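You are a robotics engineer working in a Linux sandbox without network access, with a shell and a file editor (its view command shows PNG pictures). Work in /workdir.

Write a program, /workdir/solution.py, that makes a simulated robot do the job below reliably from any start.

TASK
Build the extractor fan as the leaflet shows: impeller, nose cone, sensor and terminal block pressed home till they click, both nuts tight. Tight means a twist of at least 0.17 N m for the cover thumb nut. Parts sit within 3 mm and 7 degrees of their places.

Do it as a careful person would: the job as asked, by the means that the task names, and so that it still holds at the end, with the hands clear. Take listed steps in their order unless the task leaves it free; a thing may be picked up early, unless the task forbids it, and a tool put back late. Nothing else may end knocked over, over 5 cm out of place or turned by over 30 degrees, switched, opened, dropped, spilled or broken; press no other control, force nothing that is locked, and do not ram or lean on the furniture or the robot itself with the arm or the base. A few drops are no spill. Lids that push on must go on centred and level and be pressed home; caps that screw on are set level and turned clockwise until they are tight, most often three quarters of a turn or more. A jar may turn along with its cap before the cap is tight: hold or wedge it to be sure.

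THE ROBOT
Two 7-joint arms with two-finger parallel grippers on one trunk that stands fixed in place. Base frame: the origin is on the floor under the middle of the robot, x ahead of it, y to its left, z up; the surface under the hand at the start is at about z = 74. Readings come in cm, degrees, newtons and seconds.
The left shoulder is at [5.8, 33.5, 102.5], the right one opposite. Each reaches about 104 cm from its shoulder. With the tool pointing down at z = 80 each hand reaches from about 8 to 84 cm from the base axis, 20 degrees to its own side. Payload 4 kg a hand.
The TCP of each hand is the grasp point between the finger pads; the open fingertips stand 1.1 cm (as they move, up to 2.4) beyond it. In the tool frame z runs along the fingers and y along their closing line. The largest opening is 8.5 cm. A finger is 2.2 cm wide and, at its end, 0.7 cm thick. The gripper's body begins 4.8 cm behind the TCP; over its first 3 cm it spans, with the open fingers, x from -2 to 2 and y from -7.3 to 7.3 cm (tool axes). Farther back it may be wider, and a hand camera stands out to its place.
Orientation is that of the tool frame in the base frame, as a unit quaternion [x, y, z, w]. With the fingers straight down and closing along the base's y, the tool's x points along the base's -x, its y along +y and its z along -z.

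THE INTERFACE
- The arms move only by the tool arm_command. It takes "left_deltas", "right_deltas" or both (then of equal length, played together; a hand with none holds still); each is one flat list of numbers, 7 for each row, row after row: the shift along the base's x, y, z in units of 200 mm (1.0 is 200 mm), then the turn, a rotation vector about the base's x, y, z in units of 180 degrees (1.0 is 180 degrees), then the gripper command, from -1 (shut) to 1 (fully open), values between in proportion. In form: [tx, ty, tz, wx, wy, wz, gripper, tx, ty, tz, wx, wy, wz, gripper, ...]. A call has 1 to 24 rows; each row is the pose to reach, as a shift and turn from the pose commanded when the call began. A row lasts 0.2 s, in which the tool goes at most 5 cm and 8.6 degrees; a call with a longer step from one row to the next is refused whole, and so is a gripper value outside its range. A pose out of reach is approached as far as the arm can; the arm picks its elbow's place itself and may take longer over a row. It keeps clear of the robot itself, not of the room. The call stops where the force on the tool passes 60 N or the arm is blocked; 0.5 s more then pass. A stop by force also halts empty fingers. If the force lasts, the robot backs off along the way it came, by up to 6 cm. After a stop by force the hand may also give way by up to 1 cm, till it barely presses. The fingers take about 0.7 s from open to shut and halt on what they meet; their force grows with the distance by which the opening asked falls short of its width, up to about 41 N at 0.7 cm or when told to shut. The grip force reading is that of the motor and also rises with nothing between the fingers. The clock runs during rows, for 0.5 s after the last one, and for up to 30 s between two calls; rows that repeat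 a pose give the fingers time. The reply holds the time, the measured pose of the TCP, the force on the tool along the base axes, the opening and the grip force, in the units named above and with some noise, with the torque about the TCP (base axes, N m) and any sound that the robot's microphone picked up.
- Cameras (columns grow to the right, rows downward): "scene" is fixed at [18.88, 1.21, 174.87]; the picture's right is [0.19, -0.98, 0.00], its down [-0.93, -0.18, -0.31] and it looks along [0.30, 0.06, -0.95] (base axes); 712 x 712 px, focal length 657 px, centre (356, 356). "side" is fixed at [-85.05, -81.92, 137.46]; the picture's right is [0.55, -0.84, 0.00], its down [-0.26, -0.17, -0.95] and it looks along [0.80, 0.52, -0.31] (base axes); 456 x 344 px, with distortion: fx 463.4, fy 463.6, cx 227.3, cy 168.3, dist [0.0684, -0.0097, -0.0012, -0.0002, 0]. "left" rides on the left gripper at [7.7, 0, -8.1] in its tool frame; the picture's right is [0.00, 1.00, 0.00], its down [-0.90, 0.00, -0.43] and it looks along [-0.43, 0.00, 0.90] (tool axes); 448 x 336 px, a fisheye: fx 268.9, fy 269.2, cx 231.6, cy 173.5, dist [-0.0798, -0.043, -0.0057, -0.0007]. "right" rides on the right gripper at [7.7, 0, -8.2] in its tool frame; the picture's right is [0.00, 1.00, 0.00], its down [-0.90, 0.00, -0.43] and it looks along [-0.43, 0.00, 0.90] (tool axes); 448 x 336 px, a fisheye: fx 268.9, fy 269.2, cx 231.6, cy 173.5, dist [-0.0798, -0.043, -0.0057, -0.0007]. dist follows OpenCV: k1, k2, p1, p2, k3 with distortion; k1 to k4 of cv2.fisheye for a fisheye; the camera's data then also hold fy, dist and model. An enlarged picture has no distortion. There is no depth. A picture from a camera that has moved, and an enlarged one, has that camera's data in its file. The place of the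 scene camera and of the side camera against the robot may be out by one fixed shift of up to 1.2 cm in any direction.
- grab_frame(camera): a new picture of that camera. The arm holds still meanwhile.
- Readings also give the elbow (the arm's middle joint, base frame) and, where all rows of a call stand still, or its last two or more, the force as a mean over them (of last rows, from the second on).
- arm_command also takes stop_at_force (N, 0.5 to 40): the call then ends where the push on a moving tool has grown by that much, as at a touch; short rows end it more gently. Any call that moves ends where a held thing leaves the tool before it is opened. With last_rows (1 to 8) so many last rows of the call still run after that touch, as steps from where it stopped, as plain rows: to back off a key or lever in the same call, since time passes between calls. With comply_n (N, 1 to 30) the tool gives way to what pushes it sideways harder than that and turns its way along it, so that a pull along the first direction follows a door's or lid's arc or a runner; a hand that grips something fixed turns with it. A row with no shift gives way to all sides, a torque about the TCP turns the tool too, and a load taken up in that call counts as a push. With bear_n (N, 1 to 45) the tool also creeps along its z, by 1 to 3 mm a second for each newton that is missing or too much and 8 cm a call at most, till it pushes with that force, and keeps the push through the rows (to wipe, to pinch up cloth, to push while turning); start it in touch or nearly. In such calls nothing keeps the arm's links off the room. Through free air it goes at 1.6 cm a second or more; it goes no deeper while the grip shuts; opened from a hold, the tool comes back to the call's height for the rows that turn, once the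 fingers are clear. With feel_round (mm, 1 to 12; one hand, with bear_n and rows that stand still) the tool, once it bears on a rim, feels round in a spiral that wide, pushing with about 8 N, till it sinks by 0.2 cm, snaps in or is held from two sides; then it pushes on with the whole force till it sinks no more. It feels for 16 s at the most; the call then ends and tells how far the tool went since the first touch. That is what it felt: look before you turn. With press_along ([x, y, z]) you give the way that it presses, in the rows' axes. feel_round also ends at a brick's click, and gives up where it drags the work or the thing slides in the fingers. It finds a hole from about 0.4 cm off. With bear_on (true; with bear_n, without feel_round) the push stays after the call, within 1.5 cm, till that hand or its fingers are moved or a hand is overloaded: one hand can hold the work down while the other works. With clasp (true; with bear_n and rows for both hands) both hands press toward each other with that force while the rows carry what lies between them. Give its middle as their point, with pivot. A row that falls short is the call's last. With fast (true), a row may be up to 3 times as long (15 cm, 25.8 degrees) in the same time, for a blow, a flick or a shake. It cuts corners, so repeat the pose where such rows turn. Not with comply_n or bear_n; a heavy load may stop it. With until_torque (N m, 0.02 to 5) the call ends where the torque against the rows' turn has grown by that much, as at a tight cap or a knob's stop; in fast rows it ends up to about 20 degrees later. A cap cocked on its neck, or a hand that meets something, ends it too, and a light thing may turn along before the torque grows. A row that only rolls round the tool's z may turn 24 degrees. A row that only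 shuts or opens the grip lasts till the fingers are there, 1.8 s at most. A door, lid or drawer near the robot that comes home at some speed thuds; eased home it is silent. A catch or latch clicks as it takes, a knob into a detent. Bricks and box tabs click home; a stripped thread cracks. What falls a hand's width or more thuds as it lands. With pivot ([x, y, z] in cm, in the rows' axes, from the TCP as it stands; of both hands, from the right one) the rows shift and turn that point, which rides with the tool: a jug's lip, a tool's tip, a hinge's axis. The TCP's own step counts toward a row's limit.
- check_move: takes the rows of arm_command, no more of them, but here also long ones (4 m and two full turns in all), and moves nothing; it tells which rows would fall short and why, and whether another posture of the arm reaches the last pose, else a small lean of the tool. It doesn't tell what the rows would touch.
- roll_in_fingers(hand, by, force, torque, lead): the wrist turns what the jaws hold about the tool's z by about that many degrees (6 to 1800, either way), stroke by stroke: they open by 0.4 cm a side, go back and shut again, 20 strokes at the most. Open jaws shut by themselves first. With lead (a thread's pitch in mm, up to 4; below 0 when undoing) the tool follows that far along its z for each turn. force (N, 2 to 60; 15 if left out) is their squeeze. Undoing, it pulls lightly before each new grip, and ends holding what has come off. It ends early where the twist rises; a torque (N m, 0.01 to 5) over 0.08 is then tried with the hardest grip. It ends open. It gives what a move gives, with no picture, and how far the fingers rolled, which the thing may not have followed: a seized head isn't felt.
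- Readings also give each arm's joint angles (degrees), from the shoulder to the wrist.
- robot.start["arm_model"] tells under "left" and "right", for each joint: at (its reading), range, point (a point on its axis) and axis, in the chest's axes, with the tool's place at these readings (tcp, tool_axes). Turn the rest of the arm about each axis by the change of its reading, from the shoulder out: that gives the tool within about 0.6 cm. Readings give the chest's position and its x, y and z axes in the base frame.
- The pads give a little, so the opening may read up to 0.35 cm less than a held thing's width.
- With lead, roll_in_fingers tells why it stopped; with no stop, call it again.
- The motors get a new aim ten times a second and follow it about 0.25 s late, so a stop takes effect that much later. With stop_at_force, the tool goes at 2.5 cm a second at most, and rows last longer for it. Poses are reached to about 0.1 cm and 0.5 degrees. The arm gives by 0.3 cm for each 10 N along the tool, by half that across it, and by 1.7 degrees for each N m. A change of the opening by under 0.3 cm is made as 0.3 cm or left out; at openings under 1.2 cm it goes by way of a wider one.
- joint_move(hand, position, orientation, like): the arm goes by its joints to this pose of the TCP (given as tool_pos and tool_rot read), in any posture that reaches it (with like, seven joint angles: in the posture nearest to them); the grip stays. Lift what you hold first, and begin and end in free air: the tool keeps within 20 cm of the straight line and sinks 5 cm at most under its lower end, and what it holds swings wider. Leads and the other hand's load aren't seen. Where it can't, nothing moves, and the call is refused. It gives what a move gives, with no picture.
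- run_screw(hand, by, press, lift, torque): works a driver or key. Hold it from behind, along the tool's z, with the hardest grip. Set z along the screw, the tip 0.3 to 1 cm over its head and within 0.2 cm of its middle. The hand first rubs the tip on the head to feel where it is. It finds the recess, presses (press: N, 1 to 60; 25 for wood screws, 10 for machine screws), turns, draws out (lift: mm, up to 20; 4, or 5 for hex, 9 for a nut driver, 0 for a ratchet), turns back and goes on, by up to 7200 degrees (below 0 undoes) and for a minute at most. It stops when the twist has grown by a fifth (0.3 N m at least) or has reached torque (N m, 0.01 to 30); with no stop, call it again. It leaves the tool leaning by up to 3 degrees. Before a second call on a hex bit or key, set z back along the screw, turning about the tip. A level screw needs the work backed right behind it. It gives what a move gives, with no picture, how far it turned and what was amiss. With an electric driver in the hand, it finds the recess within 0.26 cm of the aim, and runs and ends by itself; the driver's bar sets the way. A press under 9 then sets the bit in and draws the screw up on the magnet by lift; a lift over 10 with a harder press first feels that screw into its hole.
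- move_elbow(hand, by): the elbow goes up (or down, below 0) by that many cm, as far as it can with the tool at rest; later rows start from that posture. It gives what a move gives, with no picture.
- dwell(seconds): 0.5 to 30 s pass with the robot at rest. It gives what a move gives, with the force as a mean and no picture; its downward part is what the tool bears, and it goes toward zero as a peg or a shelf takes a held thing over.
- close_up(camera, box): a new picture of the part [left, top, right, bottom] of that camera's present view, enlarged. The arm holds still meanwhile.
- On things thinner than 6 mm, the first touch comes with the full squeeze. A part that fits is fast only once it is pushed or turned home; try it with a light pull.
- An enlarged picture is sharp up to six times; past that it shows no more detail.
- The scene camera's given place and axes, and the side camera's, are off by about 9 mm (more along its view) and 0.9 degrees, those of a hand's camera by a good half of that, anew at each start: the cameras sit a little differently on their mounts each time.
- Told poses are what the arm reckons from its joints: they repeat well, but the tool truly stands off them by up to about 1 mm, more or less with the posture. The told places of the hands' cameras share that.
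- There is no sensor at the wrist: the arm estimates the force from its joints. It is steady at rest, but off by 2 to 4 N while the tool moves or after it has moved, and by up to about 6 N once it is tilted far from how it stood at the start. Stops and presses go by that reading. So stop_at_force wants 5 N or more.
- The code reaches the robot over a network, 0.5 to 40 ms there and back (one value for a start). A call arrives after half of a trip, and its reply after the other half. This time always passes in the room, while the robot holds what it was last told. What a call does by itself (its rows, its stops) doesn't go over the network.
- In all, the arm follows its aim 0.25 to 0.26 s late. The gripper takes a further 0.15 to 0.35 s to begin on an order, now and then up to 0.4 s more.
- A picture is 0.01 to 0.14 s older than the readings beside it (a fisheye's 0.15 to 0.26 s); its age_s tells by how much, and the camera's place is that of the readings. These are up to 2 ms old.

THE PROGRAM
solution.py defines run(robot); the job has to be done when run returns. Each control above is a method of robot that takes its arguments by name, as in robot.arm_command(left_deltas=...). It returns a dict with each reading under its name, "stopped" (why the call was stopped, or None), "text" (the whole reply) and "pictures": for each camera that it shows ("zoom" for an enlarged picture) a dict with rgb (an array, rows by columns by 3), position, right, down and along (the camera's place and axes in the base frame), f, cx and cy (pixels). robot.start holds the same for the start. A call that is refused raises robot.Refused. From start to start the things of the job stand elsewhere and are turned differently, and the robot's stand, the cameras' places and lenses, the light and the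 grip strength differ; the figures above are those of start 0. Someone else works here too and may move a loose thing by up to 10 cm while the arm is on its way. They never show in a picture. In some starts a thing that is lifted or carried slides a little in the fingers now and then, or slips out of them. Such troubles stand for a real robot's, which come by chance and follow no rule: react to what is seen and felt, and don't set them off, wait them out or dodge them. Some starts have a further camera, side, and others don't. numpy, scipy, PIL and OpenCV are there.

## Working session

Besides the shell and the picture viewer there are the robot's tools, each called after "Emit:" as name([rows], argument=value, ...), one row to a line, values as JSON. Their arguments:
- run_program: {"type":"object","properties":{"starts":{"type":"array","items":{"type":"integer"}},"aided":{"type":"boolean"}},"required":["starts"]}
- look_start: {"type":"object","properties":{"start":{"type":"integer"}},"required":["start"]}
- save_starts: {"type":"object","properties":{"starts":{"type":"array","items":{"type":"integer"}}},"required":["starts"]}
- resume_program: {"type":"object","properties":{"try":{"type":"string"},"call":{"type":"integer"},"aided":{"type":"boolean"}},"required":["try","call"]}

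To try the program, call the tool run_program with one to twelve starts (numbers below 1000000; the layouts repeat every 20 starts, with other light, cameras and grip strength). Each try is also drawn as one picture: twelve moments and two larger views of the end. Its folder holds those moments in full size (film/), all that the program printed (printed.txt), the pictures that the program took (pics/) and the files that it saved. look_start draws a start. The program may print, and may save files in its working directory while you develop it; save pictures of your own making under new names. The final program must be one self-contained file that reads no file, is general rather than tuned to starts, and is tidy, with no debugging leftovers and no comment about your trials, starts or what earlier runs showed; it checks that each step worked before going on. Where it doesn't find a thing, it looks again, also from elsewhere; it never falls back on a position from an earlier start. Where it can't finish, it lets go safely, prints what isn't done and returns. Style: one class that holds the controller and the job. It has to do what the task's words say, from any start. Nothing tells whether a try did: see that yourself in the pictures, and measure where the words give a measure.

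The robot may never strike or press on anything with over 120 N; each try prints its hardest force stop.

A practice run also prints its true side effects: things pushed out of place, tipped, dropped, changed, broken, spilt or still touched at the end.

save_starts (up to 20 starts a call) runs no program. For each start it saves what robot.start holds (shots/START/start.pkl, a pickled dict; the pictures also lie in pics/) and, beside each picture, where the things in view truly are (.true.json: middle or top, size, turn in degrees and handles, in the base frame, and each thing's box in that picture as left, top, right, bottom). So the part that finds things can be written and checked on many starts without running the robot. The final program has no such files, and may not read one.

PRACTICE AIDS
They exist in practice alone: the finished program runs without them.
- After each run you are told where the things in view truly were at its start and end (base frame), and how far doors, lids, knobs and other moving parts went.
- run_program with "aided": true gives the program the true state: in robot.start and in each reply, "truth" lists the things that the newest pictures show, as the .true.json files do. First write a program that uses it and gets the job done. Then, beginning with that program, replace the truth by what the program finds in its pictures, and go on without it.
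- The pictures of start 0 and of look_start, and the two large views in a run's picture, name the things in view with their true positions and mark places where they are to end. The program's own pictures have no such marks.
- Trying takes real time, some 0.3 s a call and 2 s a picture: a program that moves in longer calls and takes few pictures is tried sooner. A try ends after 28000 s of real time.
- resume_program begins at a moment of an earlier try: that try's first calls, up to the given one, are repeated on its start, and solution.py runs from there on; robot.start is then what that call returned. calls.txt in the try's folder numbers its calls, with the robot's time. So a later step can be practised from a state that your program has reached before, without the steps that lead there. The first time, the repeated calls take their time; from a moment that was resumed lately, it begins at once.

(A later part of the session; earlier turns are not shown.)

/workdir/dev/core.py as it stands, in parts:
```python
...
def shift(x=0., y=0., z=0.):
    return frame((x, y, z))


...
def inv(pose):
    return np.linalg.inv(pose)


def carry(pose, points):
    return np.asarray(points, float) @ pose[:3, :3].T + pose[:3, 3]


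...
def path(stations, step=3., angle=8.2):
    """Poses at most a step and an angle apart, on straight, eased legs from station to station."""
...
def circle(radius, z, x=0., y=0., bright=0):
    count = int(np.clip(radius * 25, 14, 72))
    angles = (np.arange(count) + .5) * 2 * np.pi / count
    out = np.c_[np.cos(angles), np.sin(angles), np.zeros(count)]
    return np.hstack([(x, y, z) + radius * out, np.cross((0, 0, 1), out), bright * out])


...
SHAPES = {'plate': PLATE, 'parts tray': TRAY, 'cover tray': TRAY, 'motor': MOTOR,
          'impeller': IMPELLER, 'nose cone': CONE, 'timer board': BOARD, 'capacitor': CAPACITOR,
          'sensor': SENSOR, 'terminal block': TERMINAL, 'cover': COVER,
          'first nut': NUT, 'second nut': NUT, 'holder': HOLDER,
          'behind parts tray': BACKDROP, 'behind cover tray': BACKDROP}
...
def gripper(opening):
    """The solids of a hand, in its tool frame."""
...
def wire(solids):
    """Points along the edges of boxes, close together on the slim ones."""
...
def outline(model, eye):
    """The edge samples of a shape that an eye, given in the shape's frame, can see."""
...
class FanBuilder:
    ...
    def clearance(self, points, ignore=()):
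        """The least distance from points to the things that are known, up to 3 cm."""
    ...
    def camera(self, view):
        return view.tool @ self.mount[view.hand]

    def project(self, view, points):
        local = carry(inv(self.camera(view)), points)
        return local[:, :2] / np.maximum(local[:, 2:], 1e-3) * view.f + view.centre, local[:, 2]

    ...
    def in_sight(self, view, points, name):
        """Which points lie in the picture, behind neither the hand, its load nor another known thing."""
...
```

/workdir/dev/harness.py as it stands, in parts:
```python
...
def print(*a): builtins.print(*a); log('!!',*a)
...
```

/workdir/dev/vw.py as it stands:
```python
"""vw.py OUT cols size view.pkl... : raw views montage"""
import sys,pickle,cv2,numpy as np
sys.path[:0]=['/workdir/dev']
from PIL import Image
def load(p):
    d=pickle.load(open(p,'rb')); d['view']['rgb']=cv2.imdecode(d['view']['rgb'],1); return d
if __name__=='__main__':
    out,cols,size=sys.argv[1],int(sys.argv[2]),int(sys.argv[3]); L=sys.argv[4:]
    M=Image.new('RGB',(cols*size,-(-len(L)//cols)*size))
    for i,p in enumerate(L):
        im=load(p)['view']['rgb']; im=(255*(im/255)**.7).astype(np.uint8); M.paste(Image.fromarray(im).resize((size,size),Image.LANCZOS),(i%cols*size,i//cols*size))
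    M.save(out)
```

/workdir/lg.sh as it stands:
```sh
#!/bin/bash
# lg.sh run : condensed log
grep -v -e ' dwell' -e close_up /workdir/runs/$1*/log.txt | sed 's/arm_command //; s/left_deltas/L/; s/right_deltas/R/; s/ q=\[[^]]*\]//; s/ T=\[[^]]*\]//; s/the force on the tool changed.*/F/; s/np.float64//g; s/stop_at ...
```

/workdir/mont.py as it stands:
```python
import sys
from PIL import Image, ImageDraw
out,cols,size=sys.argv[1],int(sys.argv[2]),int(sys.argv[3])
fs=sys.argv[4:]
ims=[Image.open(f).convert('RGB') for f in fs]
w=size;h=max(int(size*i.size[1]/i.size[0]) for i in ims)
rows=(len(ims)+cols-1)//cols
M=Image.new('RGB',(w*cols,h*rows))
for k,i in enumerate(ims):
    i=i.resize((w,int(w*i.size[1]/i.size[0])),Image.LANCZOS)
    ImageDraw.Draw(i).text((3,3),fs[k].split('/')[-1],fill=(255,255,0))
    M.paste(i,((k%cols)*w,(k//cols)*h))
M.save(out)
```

```bash
cd /workdir && for s in 12 13 14 15; do echo == $s; ./lg.sh 033_start$s | grep -E 'roll_in|standing_proud.*nut|nut end|LOAD.*nut' | awk '/standing_proud/{if(p==1){p=0;next}; p=1} {print}' | sed 's/{hand: //; s/, lead: 1.0}//; s/ pos=.*||//; s/.*standing_proud. //; s/stopped: the twist.*/STOP/' | cut -c1-130 | sed 's/\[[^]]*\] \[[^]]*\] | err\[[^]]*\]//'; done
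```

```text
== 12
# LOAD first nut | err[0.04 0.03 0.02] yaw=146.0 tilt=0 foot=83.5
first nut 0.79  yaw=146.0 tilt=0 foot=81.9
353 roll_in_fingers right, by: 900, force: 20, torque: 0.08 t=635.0 fingers rolled: 900.0 strokes: 6
first nut 0.73  yaw=-35.0 tilt=0 foot=81.6
363 roll_in_fingers right, by: 900, force: 20, torque: 0.08 t=711.5 fingers rolled: 900.0 strokes: 6
first nut 0.72  yaw=144.0 tilt=0 foot=81.4
373 roll_in_fingers right, by: 900, force: 20, torque: 0.08 t=754.4 fingers rolled: 288.0 strokes: 4 STOP
first nut 0.68  yaw=-147.0 tilt=0 foot=81.3
382 roll_in_fingers right, by: 60, force: 40, torque: 0.3 t=776.1 fingers rolled: 11.0 strokes: 2 STOP
# nut end | err[-0.09  0.04 -0.06] yaw=-170.0 tilt=0 foot=81.3 | err[-0.   -0.03 -0.07] yaw=-71.0 tilt=0 foot=74.5
# LOAD second nut | err[-0.   -0.01 -0.06] yaw=-11.0 tilt=0 foot=83.5
second nut 0.61  yaw=-12.0 tilt=0 foot=81.9
415 roll_in_fingers right, by: 900, force: 20, torque: 0.08 t=878.1 fingers rolled: 900.0 strokes: 6
second nut 0.62  yaw=169.0 tilt=0 foot=81.6
425 roll_in_fingers right, by: 900, force: 20, torque: 0.08 t=955.1 fingers rolled: 900.0 strokes: 6
second nut 0.62  yaw=-11.0 tilt=0 foot=81.4
435 roll_in_fingers right, by: 900, force: 20, torque: 0.08 t=1001.8 fingers rolled: 275.0 strokes: 4 STOP
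second nut 0.65  yaw=58.0 tilt=0 foot=81.3
444 roll_in_fingers right, by: 60, force: 40, torque: 0.3 t=1024.2 fingers rolled: 11.0 strokes: 2 STOP
# nut end | err[-0.17  0.04 -0.06] yaw=32.0 tilt=0 foot=81.3 | err[-0.07  0.07 -0.07] yaw=-72.0 tilt=0 foot=74.5
== 13
# LOAD first nut | err[ 0.12 -0.01  0.09] yaw=-155.0 tilt=0 foot=83.3
# LOAD first nut | err[0.18 0.03 0.05] yaw=-153.0 tilt=3 foot=83.3
# LOAD first nut | err[ 0.13 -0.02  0.08] yaw=-153.0 tilt=4 foot=83.3
# LOAD first nut | err[0.12 0.07 0.04] yaw=-152.0 tilt=4 foot=83.3
# LOAD first nut | err[0.22 0.   0.07] yaw=-152.0 tilt=5 foot=83.3
# LOAD first nut | err[0.13 0.02 0.07] yaw=-151.0 tilt=6 foot=83.3
first nut 0.60  yaw=-147.0 tilt=8 foot=81.2
439 roll_in_fingers right, by: 900, force: 20, torque: 0.08 t=783.6 fingers rolled: 900.0 strokes: 6
# LOAD first nut | err[ 0.06 -0.05 -0.26] yaw=14.0 tilt=2 foot=83.9
first nut 0.73  yaw=14.0 tilt=0 foot=81.9
491 roll_in_fingers right, by: 900, force: 20, torque: 0.08 t=925.3 fingers rolled: 900.0 strokes: 6
first nut 0.72  yaw=-166.0 tilt=0 foot=81.6
501 roll_in_fingers right, by: 900, force: 20, torque: 0.08 t=1002.1 fingers rolled: 900.0 strokes: 6
first nut 0.73  yaw=14.0 tilt=0 foot=81.4
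511 roll_in_fingers right, by: 900, force: 20, torque: 0.08 t=1044.5 fingers rolled: 274.0 strokes: 4 STOP
first nut 0.72  yaw=84.0 tilt=0 foot=81.3
520 roll_in_fingers right, by: 60, force: 40, torque: 0.3 t=1065.5 fingers rolled: 11.0 strokes: 2 STOP
# nut end | err[-0.04  0.07 -0.14] yaw=58.0 tilt=0 foot=81.3 | err[ 0.1  -0.07 -0.16] yaw=-90.0 tilt=0 foot=74.5
# LOAD second nut | err[-0.    0.   -0.21] yaw=-46.0 tilt=0 foot=83.6
second nut 0.78  yaw=-45.0 tilt=0 foot=81.9
557 roll_in_fingers left, by: 900, force: 20, torque: 0.08 t=1185.7 fingers rolled: 900.0 strokes: 6
second nut 0.78  yaw=134.0 tilt=0 foot=81.6
567 roll_in_fingers left, by: 900, force: 20, torque: 0.08 t=1261.8 fingers rolled: 900.0 strokes: 6
second nut 0.82  yaw=-46.0 tilt=0 foot=81.4
577 roll_in_fingers left, by: 900, force: 20, torque: 0.08 t=1304.2 fingers rolled: 269.0 strokes: 4 STOP
second nut 0.86  yaw=23.0 tilt=0 foot=81.3
586 roll_in_fingers left, by: 60, force: 40, torque: 0.3 t=1325.4 fingers rolled: 11.0 strokes: 2 STOP
# nut end | err[-0.22  0.19  0.1 ] yaw=6.0 tilt=0 foot=81.3 | err[-0.08  0.05  0.08] yaw=-90.0 tilt=0 foot=74.5
== 14
# LOAD first nut | err[-0.07  0.12 -0.04] yaw=91.0 tilt=0 foot=83.5
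first nut 0.72  yaw=91.0 tilt=0 foot=81.9
356 roll_in_fingers right, by: 900, force: 20, torque: 0.08 t=651.3 fingers rolled: 900.0 strokes: 6
first nut 0.70  yaw=-91.0 tilt=0 foot=81.6
366 roll_in_fingers right, by: 900, force: 20, torque: 0.08 t=728.5 fingers rolled: 900.0 strokes: 6
first nut 0.70  yaw=89.0 tilt=0 foot=81.4
376 roll_in_fingers right, by: 900, force: 20, torque: 0.08 t=771.1 fingers rolled: 269.0 strokes: 4 STOP
first nut 0.70  yaw=155.0 tilt=0 foot=81.3
385 roll_in_fingers right, by: 60, force: 40, torque: 0.3 t=792.6 fingers rolled: 2.0 strokes: 2 STOP
# nut end | err[-0.06  0.05 -0.1 ] yaw=140.0 tilt=0 foot=81.3 | err[-0.07  0.06 -0.11] yaw=-88.0 tilt=0 foot=74.5
# LOAD second nut | err[-0.23  0.    0.04] yaw=-76.0 tilt=2 foot=83.4
# LOAD second nut | err[-0.14  0.09  0.04] yaw=-75.0 tilt=2 foot=83.5
second nut 0.70  yaw=-74.0 tilt=0 foot=81.9
435 roll_in_fingers left, by: 900, force: 20, torque: 0.08 t=934.6 fingers rolled: 900.0 strokes: 6
second nut 0.86  yaw=106.0 tilt=0 foot=81.6
445 roll_in_fingers left, by: 900, force: 20, torque: 0.08 t=1011.7 fingers rolled: 900.0 strokes: 6
second nut 0.85  yaw=-75.0 tilt=0 foot=81.4
455 roll_in_fingers left, by: 900, force: 20, torque: 0.08 t=1054.7 fingers rolled: 284.0 strokes: 4 STOP
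second nut 0.83  yaw=-21.0 tilt=0 foot=81.3
464 roll_in_fingers left, by: 60, force: 40, torque: 0.3 t=1076.7 fingers rolled: 12.0 strokes: 2 STOP
# nut end | err[-0.07 -0.07  0.03] yaw=-49.0 tilt=0 foot=81.3 | err[-0.02 -0.2   0.02] yaw=-89.0 tilt=0 foot=74.5
== 15
# LOAD first nut | err[0.14 0.04 0.  ] yaw=106.0 tilt=0 foot=83.5
first nut 0.61  yaw=106.0 tilt=0 foot=81.9
336 roll_in_fingers right, by: 900, force: 20, torque: 0.08 t=621.9 fingers rolled: 900.0 strokes: 6
first nut 0.65  yaw=-74.0 tilt=0 foot=81.6
346 roll_in_fingers right, by: 900, force: 20, torque: 0.08 t=698.1 fingers rolled: 900.0 strokes: 6
first nut 0.65  yaw=106.0 tilt=0 foot=81.4
356 roll_in_fingers right, by: 900, force: 20, torque: 0.08 t=740.4 fingers rolled: 268.0 strokes: 4 STOP
first nut 0.69  yaw=175.0 tilt=0 foot=81.3
365 roll_in_fingers right, by: 60, force: 40, torque: 0.3 t=762.6 fingers rolled: 11.0 strokes: 2 STOP
# nut end | err[ 0.17  0.03 -0.09] yaw=151.0 tilt=0 foot=81.3 | err[ 0.13  0.01 -0.11] yaw=-102.0 tilt=0 foot=74.5
# LOAD second nut | err[ 0.15  0.02 -0.01] yaw=131.0 tilt=0 foot=83.6
second nut 0.65  yaw=130.0 tilt=0 foot=81.9
439 roll_in_fingers right, by: 900, force: 20, torque: 0.08 t=943.7 fingers rolled: 900.0 strokes: 6
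second nut 0.59  yaw=-50.0 tilt=0 foot=81.6
449 roll_in_fingers right, by: 900, force: 20, torque: 0.08 t=1019.8 fingers rolled: 900.0 strokes: 6
second nut 0.59  yaw=130.0 tilt=0 foot=81.4
459 roll_in_fingers right, by: 900, force: 20, torque: 0.08 t=1062.8 fingers rolled: 265.0 strokes: 4 STOP
second nut 0.65  yaw=-160.0 tilt=0 foot=81.3
468 roll_in_fingers right, by: 60, force: 40, torque: 0.3 t=1084.2 fingers rolled: 11.0 strokes: 2 STOP
# nut end | err[ 0.05 -0.03 -0.09] yaw=-179.0 tilt=0 foot=81.3 | err[ 0.03 -0.02 -0.1 ] yaw=-102.0 tilt=0 foot=74.5
```

```bash
cd /workdir && grep -E '^(37[6-9]|38[0-9]) ' runs/033_start14/log.txt | cut -c1-420; grep -E '^(464) ' runs/033_start14/log.txt | cut -c1-420
```

```text
376 roll_in_fingers {'hand': 'right', 'by': 900, 'force': 20, 'torque': 0.08, 'lead': 1.0} t=771.1 pos=[52.37, -7.93, 84.8] F=[-0.6, 0.9, 0.3] T=[-0.07, -0.03, 0.19] w=3.76 g=0.0 q=[27.4, 40.5, -1.6, 86.1, 1.5, 53.0, -17.4] || fingers rolled: 269.0 strokes: 4 stopped: the twist at the wrist rose to the torque asked for
377 arm_command {'right_deltas': 1} t=771.8 pos=[52.37, -7.93, 84.8] F=[-0.5, 1.0, 0.2] T=[-0.09, -0.03, 0.19] w=3.76 g=0.0 q=[27.4, 40.5, -1.6, 86.1, 1.5, 53.0, -17.4]
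378 arm_command {'right_deltas': 3} t=772.9 pos=[52.32, -7.86, 87.82] F=[-1.3, 1.1, -1.4] T=[-0.14, -0.13, 0.14] w=3.76 g=0.1 q=[27.4, 38.1, -1.7, 84.2, 1.4, 57.2, -17.4]
379 arm_command {'right_deltas': 9} t=775.3 pos=[52.57, -8.03, 87.88] F=[-0.2, -0.6, 0.6] T=[0.15, -0.08, -0.03] w=3.76 g=0.1 q=[18.9, 39.8, -15.6, 82.8, 11.5, 59.2, 28.0]
380 dwell {'seconds': 0.5}
381 close_up {'camera': 'right', 'box': [141, 89, 330, 280]}
382 close_up {'camera': 'right', 'box': [187, 146, 284, 244]}
383 arm_command {'right_deltas': 1} t=777.2 pos=[52.53, -7.94, 87.76] F=[-1.7, -0.6, 0.4] T=[0.15, -0.27, 0.02] w=3.76 g=0.0 q=[19.1, 39.8, -15.5, 83.0, 11.6, 58.9, 27.8]
384 arm_command {'right_deltas': 8, 'stop_at_force': 8} t=779.4 pos=[52.42, -7.93, 84.72] F=[0.2, 0.6, 0.4] T=[-0.04, -0.02, 0.11] w=3.76 g=0.0 q=[19.5, 42.1, -15.0, 85.0, 12.3, 54.7, 27.1]
385 roll_in_fingers {'hand': 'right', 'by': 60, 'force': 40, 'torque': 0.3, 'lead': 1.0} t=792.6 pos=[52.43, -7.91, 84.84] F=[-0.1, 2.4, 1.4] T=[-0.29, -0.05, -0.07] w=3.76 g=0.0 q=[21.7, 41.5, -11.2, 85.1, 9.1, 54.4, 15.0] || fingers rolled: 2.0 strokes: 2 stopped: the twist at the wrist rose to the torque asked for
386 arm_command {'right_deltas': 1} t=793.3 pos=[52.43, -7.91, 84.84] F=[0.0, 2.4, 1.4] T=[-0.3, -0.03, -0.06] w=3.76 g=0.0 q=[21.7, 41.5, -11.2, 85.1, 9.1, 54.4, 15.0]
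387 arm_command {'right_deltas': 3} t=794.5 pos=[52.44, -7.89, 87.94] F=[-0.2, 1.2, -0.2] T=[0.02, 0.05, 0.0] w=3.76 g=0.0 q=[21.4, 39.1, -11.6, 83.2, 8.6, 58.6, 15.4]
388 dwell {'seconds': 0.5}
389 close_up {'camera': 'right', 'box': [141, 89, 330, 279]}
464 roll_in_fingers {'hand': 'left', 'by': 60, 'force': 40, 'torque': 0.3, 'lead': 1.0} t=1076.7 pos=[64.8, 5.32, 84.75] F=[-1.6, -0.3, -0.4] T=[0.1, -0.34, 0.13] w=3.72 g=0.1 q=[25.4, 56.6, 0.9, 51.8, -0.9, 71.5, -17.7] || fingers rolled: 12.0 strokes: 2 stopped: the twist at the wrist rose to the torque asked for
```

```bash
cd /workdir && ./lg.sh 033_start15 | awk '/MARK install second/{f=1} /MARK screw 4/{f=0} f' | cut -c1-330 | head -70; ls runs/033_start15 | grep -E '^d0(3[7-9]|4[0-2])' | tr '\n' ' '
```

```text
# MARK install second nut 370 t 767.00 cpu 76.24
# choose present right second nut seating_grasps 0.64 open 3.90 hd 59 lean 0 strain 0.00
# choose pick right second nut seating_grasps 0.64 open 3.90 hd 59 lean 0 strain 0.00
371 {R: 15} t=772.1 pos=[37.49, -33.04, 80.4] F=[0.6, -0.4, 0.4] w=4.03 g=0.1
# scan[measure] second nut [0.24] | err[-6.2  -5.69 -0.18] yaw=-60.0 tilt=90 foot=73.9
# fit[measure] second nut 0.06 [ 0.05 -0.37  0.  ] [ 0.  0. -0.] | err[-6.65 -4.56 -0.18] yaw=-60.0 tilt=90 foot=73.9
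# fit[measure] second nut 0.18 [-0.03  0.08  0.  ] [-0.  -0.   0.1] | err[-6.23 -5.61 -0.18] yaw=-60.0 tilt=90 foot=73.9
!! Trouble: the second nut is not where it was.
374 {R: 1} t=774.4 pos=[37.52, -33.03, 80.45] F=[0.7, -0.5, 0.4] w=5.05 g=0.0
375 {R: 4} t=775.7 pos=[37.58, -33.07, 84.51] F=[1.0, -0.5, 0.0] w=5.05 g=0.0
376 {R: 15} t=779.2 pos=[39.23, -9.93, 107.24] F=[-1.1, -0.1, 0.9] w=8.51 g=0.0
# scan[find_plate] cover [0.84 0.64] | err[ 0.13  0.01 -0.01] yaw=-102.0 tilt=0 foot=74.5
# fit[find_plate] cover 0.92 [-0.04 -0.04 -0.  ] [-0.  -0.  -0.2] | err[ 0.09 -0.03 -0.01] yaw=-102.0 tilt=0 foot=74.5
379 {R: 6} t=787.4 pos=[39.9, -23.73, 107.28] F=[-0.7, 0.7, -0.1] w=8.51 g=0.0
# scan[find_tray] parts tray [0.98 0.79] | err[  3.69 -56.94  -0.06] yaw=-80.0 tilt=0 foot=74.0
# fit[find_tray] parts tray 0.54 [ 0.03 -0.16 -0.01] [ 0.   0.  -0.3] | err[  3.72 -57.09  -0.06] yaw=-80.0 tilt=0 foot=74.0
# scan[<genexpr>] second nut [0.43 0.3  0.3 ] | err[ 0.62  0.41 -0.18] yaw=-60.0 tilt=90 foot=73.9
# MARK install second nut 382 t 790.40 cpu 84.47
383 {R: 3} t=791.5 pos=[37.57, -28.5, 107.27] F=[-0.7, 0.8, 0.3] w=8.51 g=0.0
# scan[<genexpr>] second nut [0.49 0.31 0.25] | err[ 0.1  -0.09 -0.18] yaw=-60.0 tilt=90 foot=73.9
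# scan[<genexpr>] second nut [0.5  0.48 0.48] | err[-21.4  -20.49  -0.02] yaw=-60.0 tilt=90 foot=73.9
# scan[<genexpr>] second nut [0.39 0.39 0.31] | err[ 0.1   0.21 -0.18] yaw=-60.0 tilt=90 foot=73.9
386 {R: 14} t=798.2 pos=[26.1, -49.26, 86.67] F=[0.3, 1.2, 0.7] w=8.51 g=0.0
389 {R: 16} t=803.2 pos=[29.06, -50.98, 82.64] F=[0.1, 1.2, 1.1] w=8.51 g=0.0
# EXAMINE second nut [ 22.9  -49.29  75.28] False [(0.3, -0.01), (0.25, -0.01), (0.25, -0.01), (0.24, -0.01), (0.23, 0.22), (0.23, 0.0), (0.23, -0.0), (0.23, -0.0)] rest [(0.2, 0.18)]
392 {R: 23} t=811.3 pos=[46.39, -26.33, 82.9] F=[-1.0, -0.7, 0.3] w=8.51 g=0.0
395 {R: 15} t=816.1 pos=[46.96, -30.94, 82.92] F=[-0.4, 0.0, 0.5] w=8.51 g=0.1
# EXAMINE second nut [ 44.4  -28.89  75.52] True [(0.59, 0.01), (0.58, 0.01), (0.58, -0.0), (0.58, -0.0), (0.57, -0.0), (0.57, -0.0), (0.55, -0.01), (0.47, -0.42)] rest [(0.49, -0.0)] | err[ 0.1   0.04 -0.12] yaw=-60.0 tilt=90 foot=73.9 my tilt 90
# choose present right second nut turning_grasps 0.40 open 3.89 hd 30 lean -30 strain 0.00
# choose pick right second nut turning_grasps 0.40 open 3.89 hd 30 lean -30 strain 0.00
398 {R: 13} t=822.0 pos=[47.22, -27.06, 81.0] F=[-1.3, 0.0, 1.2] w=3.93 g=0.0
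# scan[measure] second nut [0.73] | err[ 0.   -0.06 -0.12] yaw=-60.0 tilt=90 foot=73.9
# fit[measure] second nut 0.69 [-0.   -0.04  0.  ] [ 0.  -0.   1.2] | err[ 0.1   0.   -0.11] yaw=-60.0 tilt=90 foot=73.9
401 {R: 1} t=823.9 pos=[47.22, -27.06, 81.03] F=[-0.8, 0.6, 1.1] w=3.93 g=0.0
402 {R: 12, sf: 10} t=826.8 pos=[45.35, -28.19, 77.17] F=[0.4, 0.3, 0.6] w=3.93 g=0.0
403 {R: 1} t=828.1 pos=[45.35, -28.19, 77.17] F=[0.4, 0.3, 0.8] w=2.41 g=39.8
# fit[pick] second nut 0.80 [ 0.09  0.07 -0.01] [-0.   0.  -0.1] | err[ 0.17  0.09 -0.02] yaw=-59.0 tilt=90 foot=73.9
406 {R: 3} t=830.3 pos=[45.37, -28.22, 79.17] F=[-1.0, 1.6, -1.7] w=2.41 g=39.5
407 {R: 16} t=835.1 pos=[40.32, -26.3, 84.19] F=[-0.8, -0.3, 0.2] w=2.41 g=39.8
408 {R: 15} t=838.6 pos=[35.84, -24.67, 78.15] F=[-1.6, 0.8, 2.2] w=2.41 g=40.2
409 {R: 12, sf: 6} t=841.5 pos=[35.87, -24.58, 76.78] F=[-3.2, -0.1, 1.7] w=2.41 g=39.7 || stopped in row 12 (right hand): F
410 {R: 1} t=842.9 pos=[35.87, -24.58, 76.78] F=[-3.1, -0.1, 1.2] w=3.93 g=0.1
411 {R: 3} t=844.0 pos=[35.87, -24.62, 79.84] F=[-3.1, 0.1, -1.0] w=3.93 g=0.0
# choose present right second nut seating_grasps 0.78 open 3.90 hd 23 lean 0 strain 0.18
# choose pick right second nut seating_grasps 0.78 open 3.90 hd 23 lean 0 strain 0.18
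412 {R: 23} t=850.8 pos=[35.9, -26.13, 80.48] F=[0.2, -0.2, 0.8] w=3.93 g=0.0
# scan[measure] second nut [0.55] | err[0.12 0.1  0.02] yaw=135.0 tilt=0 foot=74.4
# fit[measure] second nut 0.82 [0.05 0.09 0.  ] [-0.  0. -1.] | err[0.07 0.09 0.02] yaw=135.0 tilt=0 foot=74.4
415 {R: 1} t=852.6 pos=[35.89, -26.13, 80.51] F=[0.2, -0.2, 0.9] w=3.93 g=0.1
416 {R: 7, sf: 10} t=854.5 pos=[35.88, -26.06, 77.89] F=[-0.7, 0.2, 1.3] w=3.93 g=0.1
417 {R: 1} t=855.8 pos=[35.88, -26.07, 77.99] F=[-1.7, 0.0, 1.5] w=2.48 g=39.8
# fit[pick] second nut 0.68 [ 0.02  0.04 -0.  ] [-0.  0. -0.] | err[0.08 0.06 0.02] yaw=135.0 tilt=0 foot=74.4
420 {R: 3} t=858.0 pos=[35.86, -26.09, 79.98] F=[-0.3, 0.6, -1.2] w=2.48 g=40.1
# MARK insert 421 t 859.00 cpu 94.17
422 {R: 14} t=862.5 pos=[41.82, -11.54, 85.63] F=[0.2, 0.5, 1.2] w=2.48 g=39.3
423 {R: 14} t=865.9 pos=[49.99, 8.22, 87.19] F=[0.1, -0.3, -0.4] w=2.48 g=39.1
# fit[check_load] second nut 0.64 [-0.01  0.    0.  ] [-0.1 -0.1  0. ] | err[ 0.15  0.02 -0.01] yaw=131.0 tilt=0 foot=83.6
# LOAD second nut | err[ 0.15  0.02 -0.01] yaw=131.0 tilt=0 foot=83.6
# fit[check_plate] cover 0.88 [-0.02  0.04  0.01] [ 0. -0.  0.] | err[ 0.07  0.01 -0.1 ] yaw=-102.0 tilt=0 foot=74.5
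427 {R: 1} t=867.7 pos=[49.95, 8.21, 87.07] F=[-0.4, 0.3, -0.5] w=2.48 g=40.0
428 {R: 3, sf: 8} t=868.8 pos=[49.98, 8.29, 86.07] F=[-0.1, -0.6, 0.7] w=2.48 g=40.0
429 {R: 11, sf: 8} t=871.2 pos=[50.05, 8.29, 85.45] F=[-0.5, -0.2, 1.5] w=2.48 g=40.2 || stopped in row 9 (right hand): F
430 {R: 1} t=872.3 pos=[50.04, 8.29, 85.45] F=[-0.8, -0.3, 1.0] w=3.23 g=0.0
431 {R: 3} t=873.4 pos=[50.01, 8.23, 88.46] F=[-0.6, -0.4, -0.8] w=3.23 g=0.1
d0373.jpg d0378.jpg d0381.jpg d0394.jpg d0397.jpg d0400.jpg d0405.jpg d0414.jpg d0419.jpg d0425.jpg d0426.jpg 
```

```bash
cd /workdir && python3 - <<'EOF'
import pickle,glob,sys
sys.path[:0]=['dev']
last=None
for f in sorted(glob.glob('runs/033_start15/view*.pkl')):
    d=pickle.load(open(f,'rb')); n=d['truth'].get('nuts'); s=[(t['centre'],t['tilt']) for t in n or []]
    if s!=last: print(f[-8:-4],d['view']['hand'],s)
    last=s
EOF
python3 dev/vw.py /tmp/a.png 3 500 runs/033_start15/view0{313,318,381,394,397,400}.pkl 2>&1 | tail -1; ls runs/033_start15 | grep -E '^view0(2[89]|3[0-2])' | tr '\n' ' '
```

```text
0007 right [([34.9, -26.3, 75.5], 0), ([37.6, -32.9, 75.5], 0)]
0317 right [([34.9, -26.2, 75.5], 0), ([37.6, -32.9, 75.5], 0)]
0322 right [([35.2, -1.6, 84.6], 0), ([37.6, -32.9, 75.5], 0)]
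0332 right [([35.2, -1.7, 83.0], 0), ([37.6, -32.9, 75.5], 0)]
0342 right [([35.1, -1.7, 82.7], 0), ([37.6, -32.9, 75.5], 0)]
0352 right [([35.0, -1.6, 82.5], 0), ([37.6, -32.9, 75.5], 0)]
0361 right [([34.9, -1.6, 82.4], 0), ([37.6, -32.9, 75.5], 0)]
0369 right [([34.8, -1.6, 82.4], 0), ([37.6, -32.9, 75.5], 0)]
0373 right [([34.8, -1.6, 82.4], 0), ([44.3, -28.8, 75.7], 90)]
0405 right [([34.8, -1.6, 82.4], 0), ([44.3, -28.8, 75.6], 90)]
0414 right [([34.8, -1.6, 82.4], 0), ([35.9, -26.1, 75.5], 0)]
0419 right [([34.8, -1.6, 82.4], 0), ([35.9, -26.0, 75.5], 0)]
0425 right [([34.8, -1.6, 82.4], 0), ([49.9, 8.3, 84.7], 0)]
0435 right [([34.9, -1.6, 82.4], 0), ([50.0, 8.4, 83.0], 0)]
0445 right [([34.9, -1.6, 82.4], 0), ([50.0, 8.3, 82.7], 0)]
0455 right [([34.9, -1.6, 82.4], 0), ([50.0, 8.3, 82.5], 0)]
0464 right [([34.9, -1.6, 82.4], 0), ([50.1, 8.3, 82.4], 0)]
FileNotFoundError: [Errno 2] No such file or directory: 'runs/033_start15/view0313.pkl'
view0286.pkl view0291.pkl view0297.pkl view0298.pkl view0308.pkl view0312.pkl view0317.pkl view0322.pkl view0323.pkl 
```

```bash
cd /workdir && python3 dev/vw.py /tmp/a.png 3 480 runs/033_start15/view0{369,373,381}.pkl && python3 mont.py /tmp/b.png 3 480 runs/033_start15/d0{394,397,400}.jpg && python3 mont.py /tmp/c.png 1 1440 /tmp/a.png /tmp/b.png; ./lg.sh 033_start15 | grep -E '^(36[5-9]|37[01]) '
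```

```text
365 roll_in_fingers {hand: right, by: 60, force: 40, torque: 0.3, lead: 1.0} t=762.6 pos=[34.95, -1.56, 84.75] F=[-0.3, -0.3, 2.0] w=3.73 g=0.1 || fingers rolled: 11.0 strokes: 2 stopped: the twist at the wrist rose to the torque asked for
366 {R: 1} t=763.8 pos=[34.95, -1.56, 84.75] F=[-0.4, -0.3, 2.0] w=4.03 g=0.0
367 {R: 3} t=764.9 pos=[34.92, -1.51, 87.79] F=[-0.1, -0.5, -1.2] w=4.03 g=0.1
371 {R: 15} t=772.1 pos=[37.49, -33.04, 80.4] F=[0.6, -0.4, 0.4] w=4.03 g=0.1
```

View /tmp/c.png

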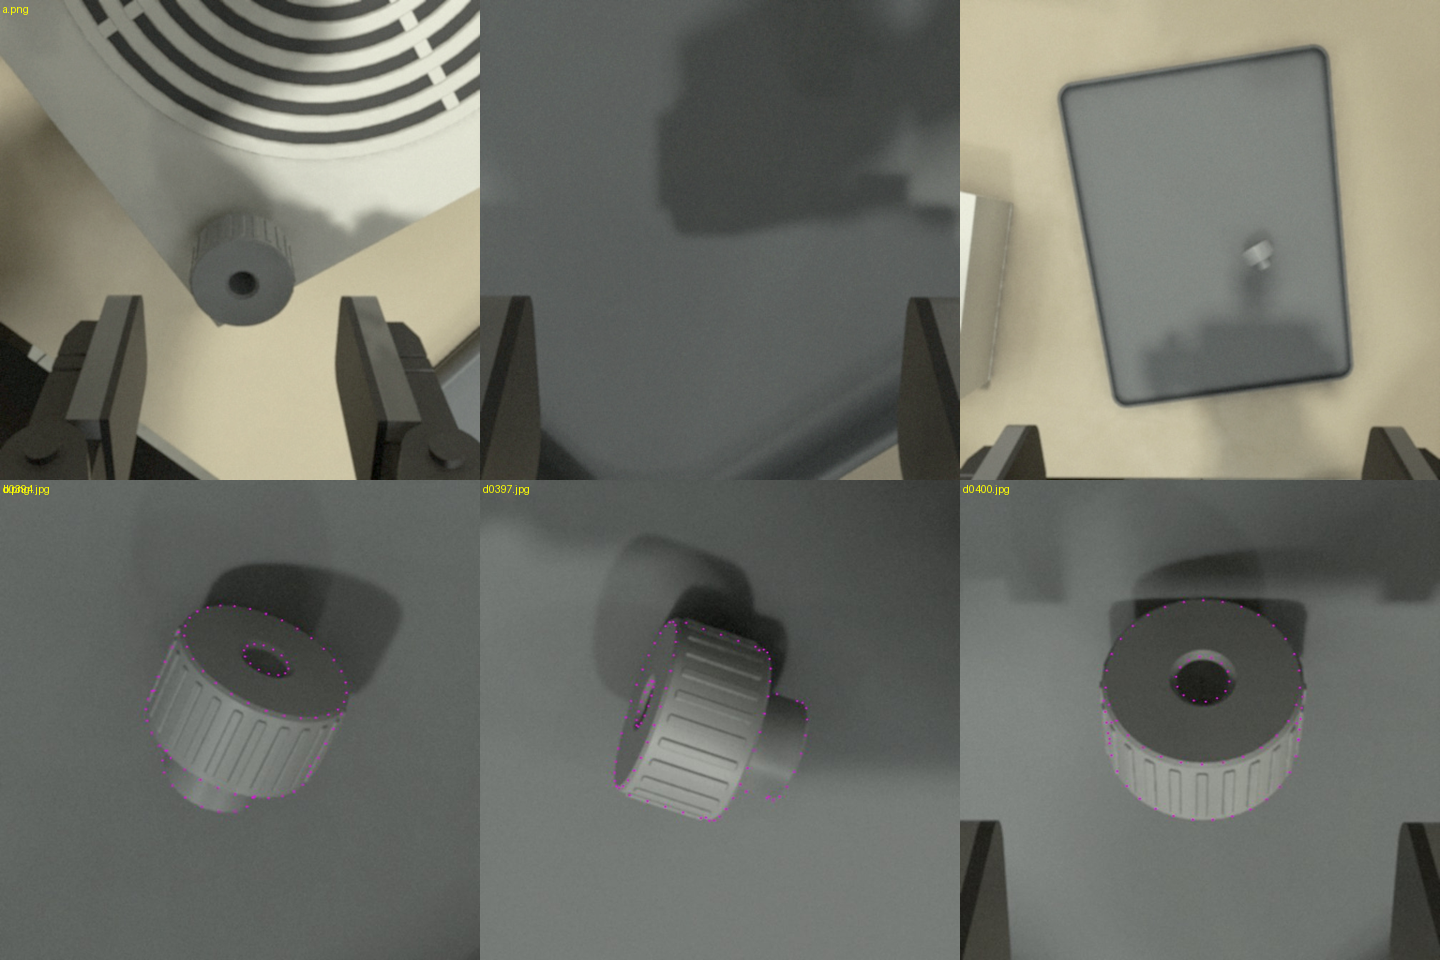

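```bash
cd /workdir && ./lg.sh 033_start13 | awk '/MARK install terminal block 237/{f=1} /MARK install terminal block 257/{f=0} f' | cut -c1-220 | head -34; ls runs/033_start13 | grep -E '^d02[3-5]' | tr '\n' ' '; python3 mont.py /tmp/a.png 3 480 runs/033_start13/d024[0-9].jpg runs/033_start13/d025[0-7].jpg
```

```text
# MARK install terminal block 237 t 393.90 cpu 63.80
238 {L: 11} t=397.0 pos=[52.83, 35.37, 82.3] F=[0.5, -1.6, 1.3] w=8.53 g=0.2
# scan[measure] terminal block [1.85] | err[-0.13 -0.    0.09] yaw=6.0 tilt=90 foot=74.4
# fit[measure] terminal block 0.99 [0.04 0.03 0.  ] [-0.   0.  -0.3] | err[-0.08  0.02  0.09] yaw=6.0 tilt=90 foot=74.4
# marks 0.00
241 {L: 23} t=403.6 pos=[58.08, 27.87, 82.41] F=[-0.4, -1.4, 1.0] w=8.53 g=0.2
# scan[measure] terminal block [1.77] | err[-0.03 -0.    0.09] yaw=6.0 tilt=90 foot=74.4
# fit[measure] terminal block 1.00 [0.06 0.01 0.01] [0.  0.  0.3] | err[-0.07  0.01  0.1 ] yaw=6.0 tilt=90 foot=74.4
# marks 0.55
# choose present left terminal block turning_grasps 1.57 open 4.36 hd -84 lean -30 strain 0.00
# choose pick left terminal block turning_grasps 1.57 open 4.36 hd -84 lean -30 strain 0.00
244 {L: 8} t=407.0 pos=[58.03, 28.75, 79.76] F=[-1.4, -2.2, 2.2] w=4.36 g=0.2
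# scan[measure] terminal block [0.7] | err[0.03 0.01 0.1 ] yaw=6.0 tilt=90 foot=74.4
# fit[measure] terminal block 0.80 [-0.02  0.02  0.  ] [ 0.   0.  -0.4] | err[-0.09  0.03  0.1 ] yaw=6.0 tilt=90 foot=74.4
247 {L: 1} t=409.0 pos=[58.05, 28.79, 79.78] F=[-0.2, -0.9, 1.4] w=4.36 g=0.0
248 {L: 8, sf: 10} t=411.1 pos=[58.02, 29.66, 77.6] F=[-1.4, -6.7, 5.9] w=4.36 g=0.1
!! Trouble: the fingers met something at the terminal block.
249 {L: 1} t=412.6 pos=[58.03, 29.68, 77.61] F=[-1.9, -1.5, 0.1] w=5.36 g=0.1
250 {L: 4} t=413.9 pos=[57.84, 30.16, 81.23] F=[-1.2, -0.8, -0.6] w=5.36 g=0.1
251 {L: 16} t=417.7 pos=[47.62, 12.87, 107.33] F=[0.1, -0.1, 1.2] w=8.53 g=0.1
# scan[find_plate] plate [0.6  0.21] | err[-0.15  0.22  0.16] yaw=-88.0 tilt=0 foot=74.0
# fit[find_plate] plate 0.74 [ 0.02 -0.1   0.  ] [-0.  -0.  -0.8] | err[-0.14  0.12  0.16] yaw=-88.0 tilt=0 foot=74.0
254 {L: 12} t=427.6 pos=[50.68, 40.02, 107.31] F=[-0.4, -2.4, 3.1] w=8.53 g=0.1
# scan[find_tray] parts tray [0.98 0.69] | err[-0.03  0.02  0.01] yaw=-79.0 tilt=0 foot=74.0
# fit[find_tray] parts tray 1.00 [-0.01  0.19 -0.01] [ 0.  -0.   1.1] | err[-0.05  0.21  0.01] yaw=-79.0 tilt=0 foot=74.0
# scan[<genexpr>] terminal block [1.74 1.05 0.44] | err[-0.15 -0.09  0.09] yaw=6.0 tilt=90 foot=74.4
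# fit[take_stock] terminal block 0.86 [0.   0.05 0.  ] [-0.   0.   0.4] | err[-0.14 -0.04  0.09] yaw=6.0 tilt=90 foot=74.4
d0240.jpg d0243.jpg d0246.jpg d0253.jpg d0256.jpg 
```

View /tmp/a.png

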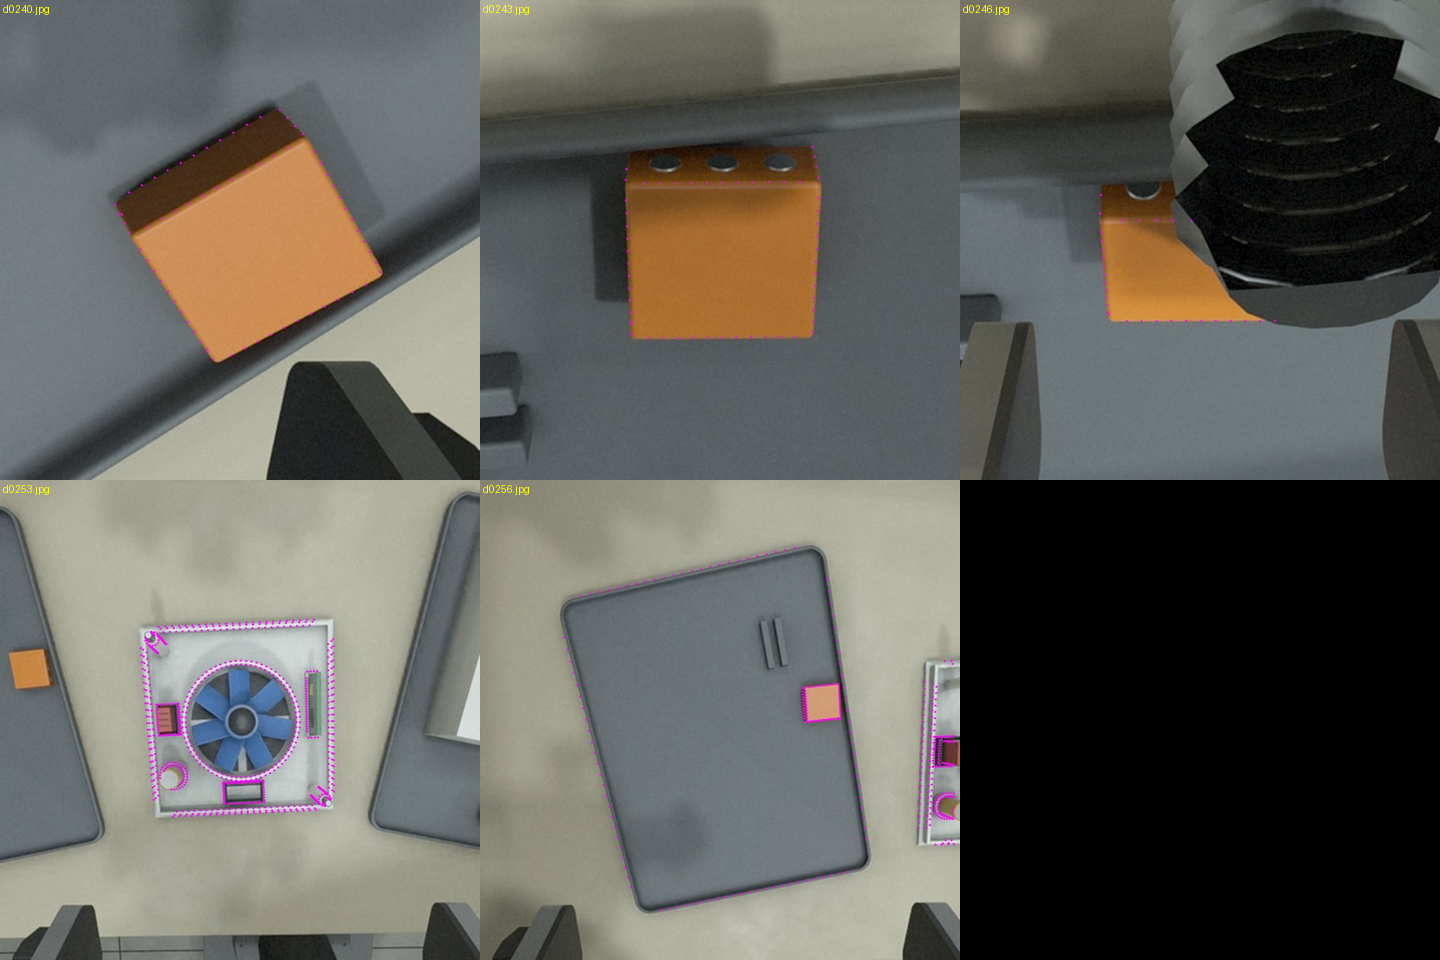

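```bash
cd /workdir && cat > dev/vload.py <<'EOF'
import sys,pickle,cv2,numpy as np
sys.path[:0]=['/workdir/dev']
import core; from core import *
np.set_printoptions(precision=2,suppress=True,linewidth=200,legacy='1.25')
def load(p):
    d=pickle.load(open(p,'rb')); v=dict(d['view']); v['rgb']=cv2.imdecode(v['rgb'],1)
    v['image']=cv2.GaussianBlur(10*np.sqrt(v['rgb'].astype(np.float32)+4),(0,0),.8)
    s=FanBuilder.__new__(FanBuilder)
    for k in('mount','white','where','held','seated','table'): setattr(s,k,d[k])
    return s,Record(**v),d['truth']
def draw(s,view,items,scale=1.5):
    im=cv2.resize((255*(view.rgb/255)**.7).astype(np.uint8),None,fx=scale,fy=scale,interpolation=cv2.INTER_CUBIC)
    for nm,ps in items:
        E=outline(SHAPES[nm],carry(inv(ps),s.camera(view)[:3,3])); P=carry(ps,E[:,:3]); P=P[s.in_sight(view,P,nm)]
        for u in (s.project(view,P)[0]+.5)*scale-.5: cv2.circle(im,tuple(np.round(u*16).astype(int)),16,(255,0,255),-1,cv2.LINE_AA,4)
    return im
EOF
python3 - <<'EOF'
import sys; sys.path[:0]=['/workdir/dev']
from vload import *
s,v,T=load('/workdir/runs/033_start13/view0246.pkl')
print('camera',s.camera(v)[:3,3],'in plate',carry(inv(s.where['plate']),s.camera(v)[:3,3]), 'mount',s.mount['left'][:3,3])
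for d in (0,.5,1,1.5,2,2.5,2.95):
    tool=v.tool@shift(z=d); out=[]
    for k,sol in enumerate(gripper(4.36)):
        P=carry(tool,wire([sol]))
        for n in s.where:
            c=s.clearance(P,[o for o in s.where if o!=n])
            if c<1.2 and n!='terminal block': out.append(f'{k}:{n}:{c:.2f}')
    print(d,tool[:3,3],out)
EOF
```

```text
camera [59.75 17.91 83.38] in plate [-4.69  6.84  9.26] mount [ 7.86 -0.63 -8.56]
0 [57.97 28.86 79.84] []
0.5 [57.94 29.1  79.4 ] []
1 [57.92 29.35 78.97] ['0:parts tray:1.16', '3:parts tray:1.18', '9:plate:0.94']
1.5 [57.89 29.6  78.53] ['0:parts tray:0.73', '3:parts tray:0.86', '9:plate:0.82']
2 [57.87 29.84 78.1 ] ['0:parts tray:0.37', '1:parts tray:0.86', '3:parts tray:0.77', '4:parts tray:0.97', '9:plate:0.82']
2.5 [57.84 30.09 77.66] ['0:parts tray:0.34', '1:parts tray:0.43', '3:parts tray:0.76', '4:parts tray:0.81', '9:plate:0.64']
2.95 [57.82 30.31 77.27] ['0:parts tray:0.34', '1:parts tray:0.31', '3:parts tray:0.77', '4:parts tray:0.82', '9:plate:0.61']
```

```bash
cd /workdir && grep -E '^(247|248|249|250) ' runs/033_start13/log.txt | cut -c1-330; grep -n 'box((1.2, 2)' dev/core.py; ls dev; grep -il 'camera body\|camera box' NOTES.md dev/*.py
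```

```text
247 arm_command {'left_deltas': 1} t=409.0 pos=[58.05, 28.79, 79.78] F=[-0.2, -0.9, 1.4] T=[0.08, -0.01, -0.34] w=4.36 g=0.0 q=[-4.1, 64.8, -50.6, 77.5, 66.7, 88.7, 25.8]
248 arm_command {'left_deltas': 8, 'stop_at_force': 10} t=411.1 pos=[58.02, 29.66, 77.6] F=[-1.4, -6.7, 5.9] T=[-0.03, -0.3, -0.36] w=4.36 g=0.1 q=[-5.4, 65.9, -49.7, 79.6, 67.9, 85.4, 24.9]
249 arm_command {'left_deltas': 1} t=412.6 pos=[58.03, 29.68, 77.61] F=[-1.9, -1.5, 0.1] T=[0.23, -0.14, -0.37] w=5.36 g=0.1 q=[-5.5, 65.7, -49.7, 79.6, 67.9, 85.2, 24.9]
250 arm_command {'left_deltas': 4} t=413.9 pos=[57.84, 30.16, 81.23] F=[-1.2, -0.8, -0.6] T=[0.39, -0.05, -0.12] w=5.36 g=0.1 q=[-5.6, 62.3, -50.1, 79.2, 65.6, 88.0, 27.2]
298:                      box((1.2, 2), -12.2, -8.4, x=-4.2), box((3, 1.4), -11.7, -8.3, x=7),
_a.png
_b.png
_board.png
_c.png
_capac.png
_cone.png
_imp.png
_motor.png
_sensor.png
_term.png
base.py
core.py
core_v1.py
core_v2.py
core_v3.py
core_v4.py
core_v5.py
e1.py
e2.py
e3.py
ed.py
full.py
g1.py
g2.py
g3.py
g4.py
g5.py
g6.py
g7.py
g8.py
harness.py
kin.py
kin2.py
mk2.py
mk3.py
mock.py
off.py
p1.pkl
p2.pkl
p3.pkl
pr.pkl
r1.py
stop.py
truth.py
vis0.py
vload.py
vw.py
x1.py
x2.py
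x3.py
x4.py
x5.py
x6.py
x7.py
xf.py
xlib.py
```

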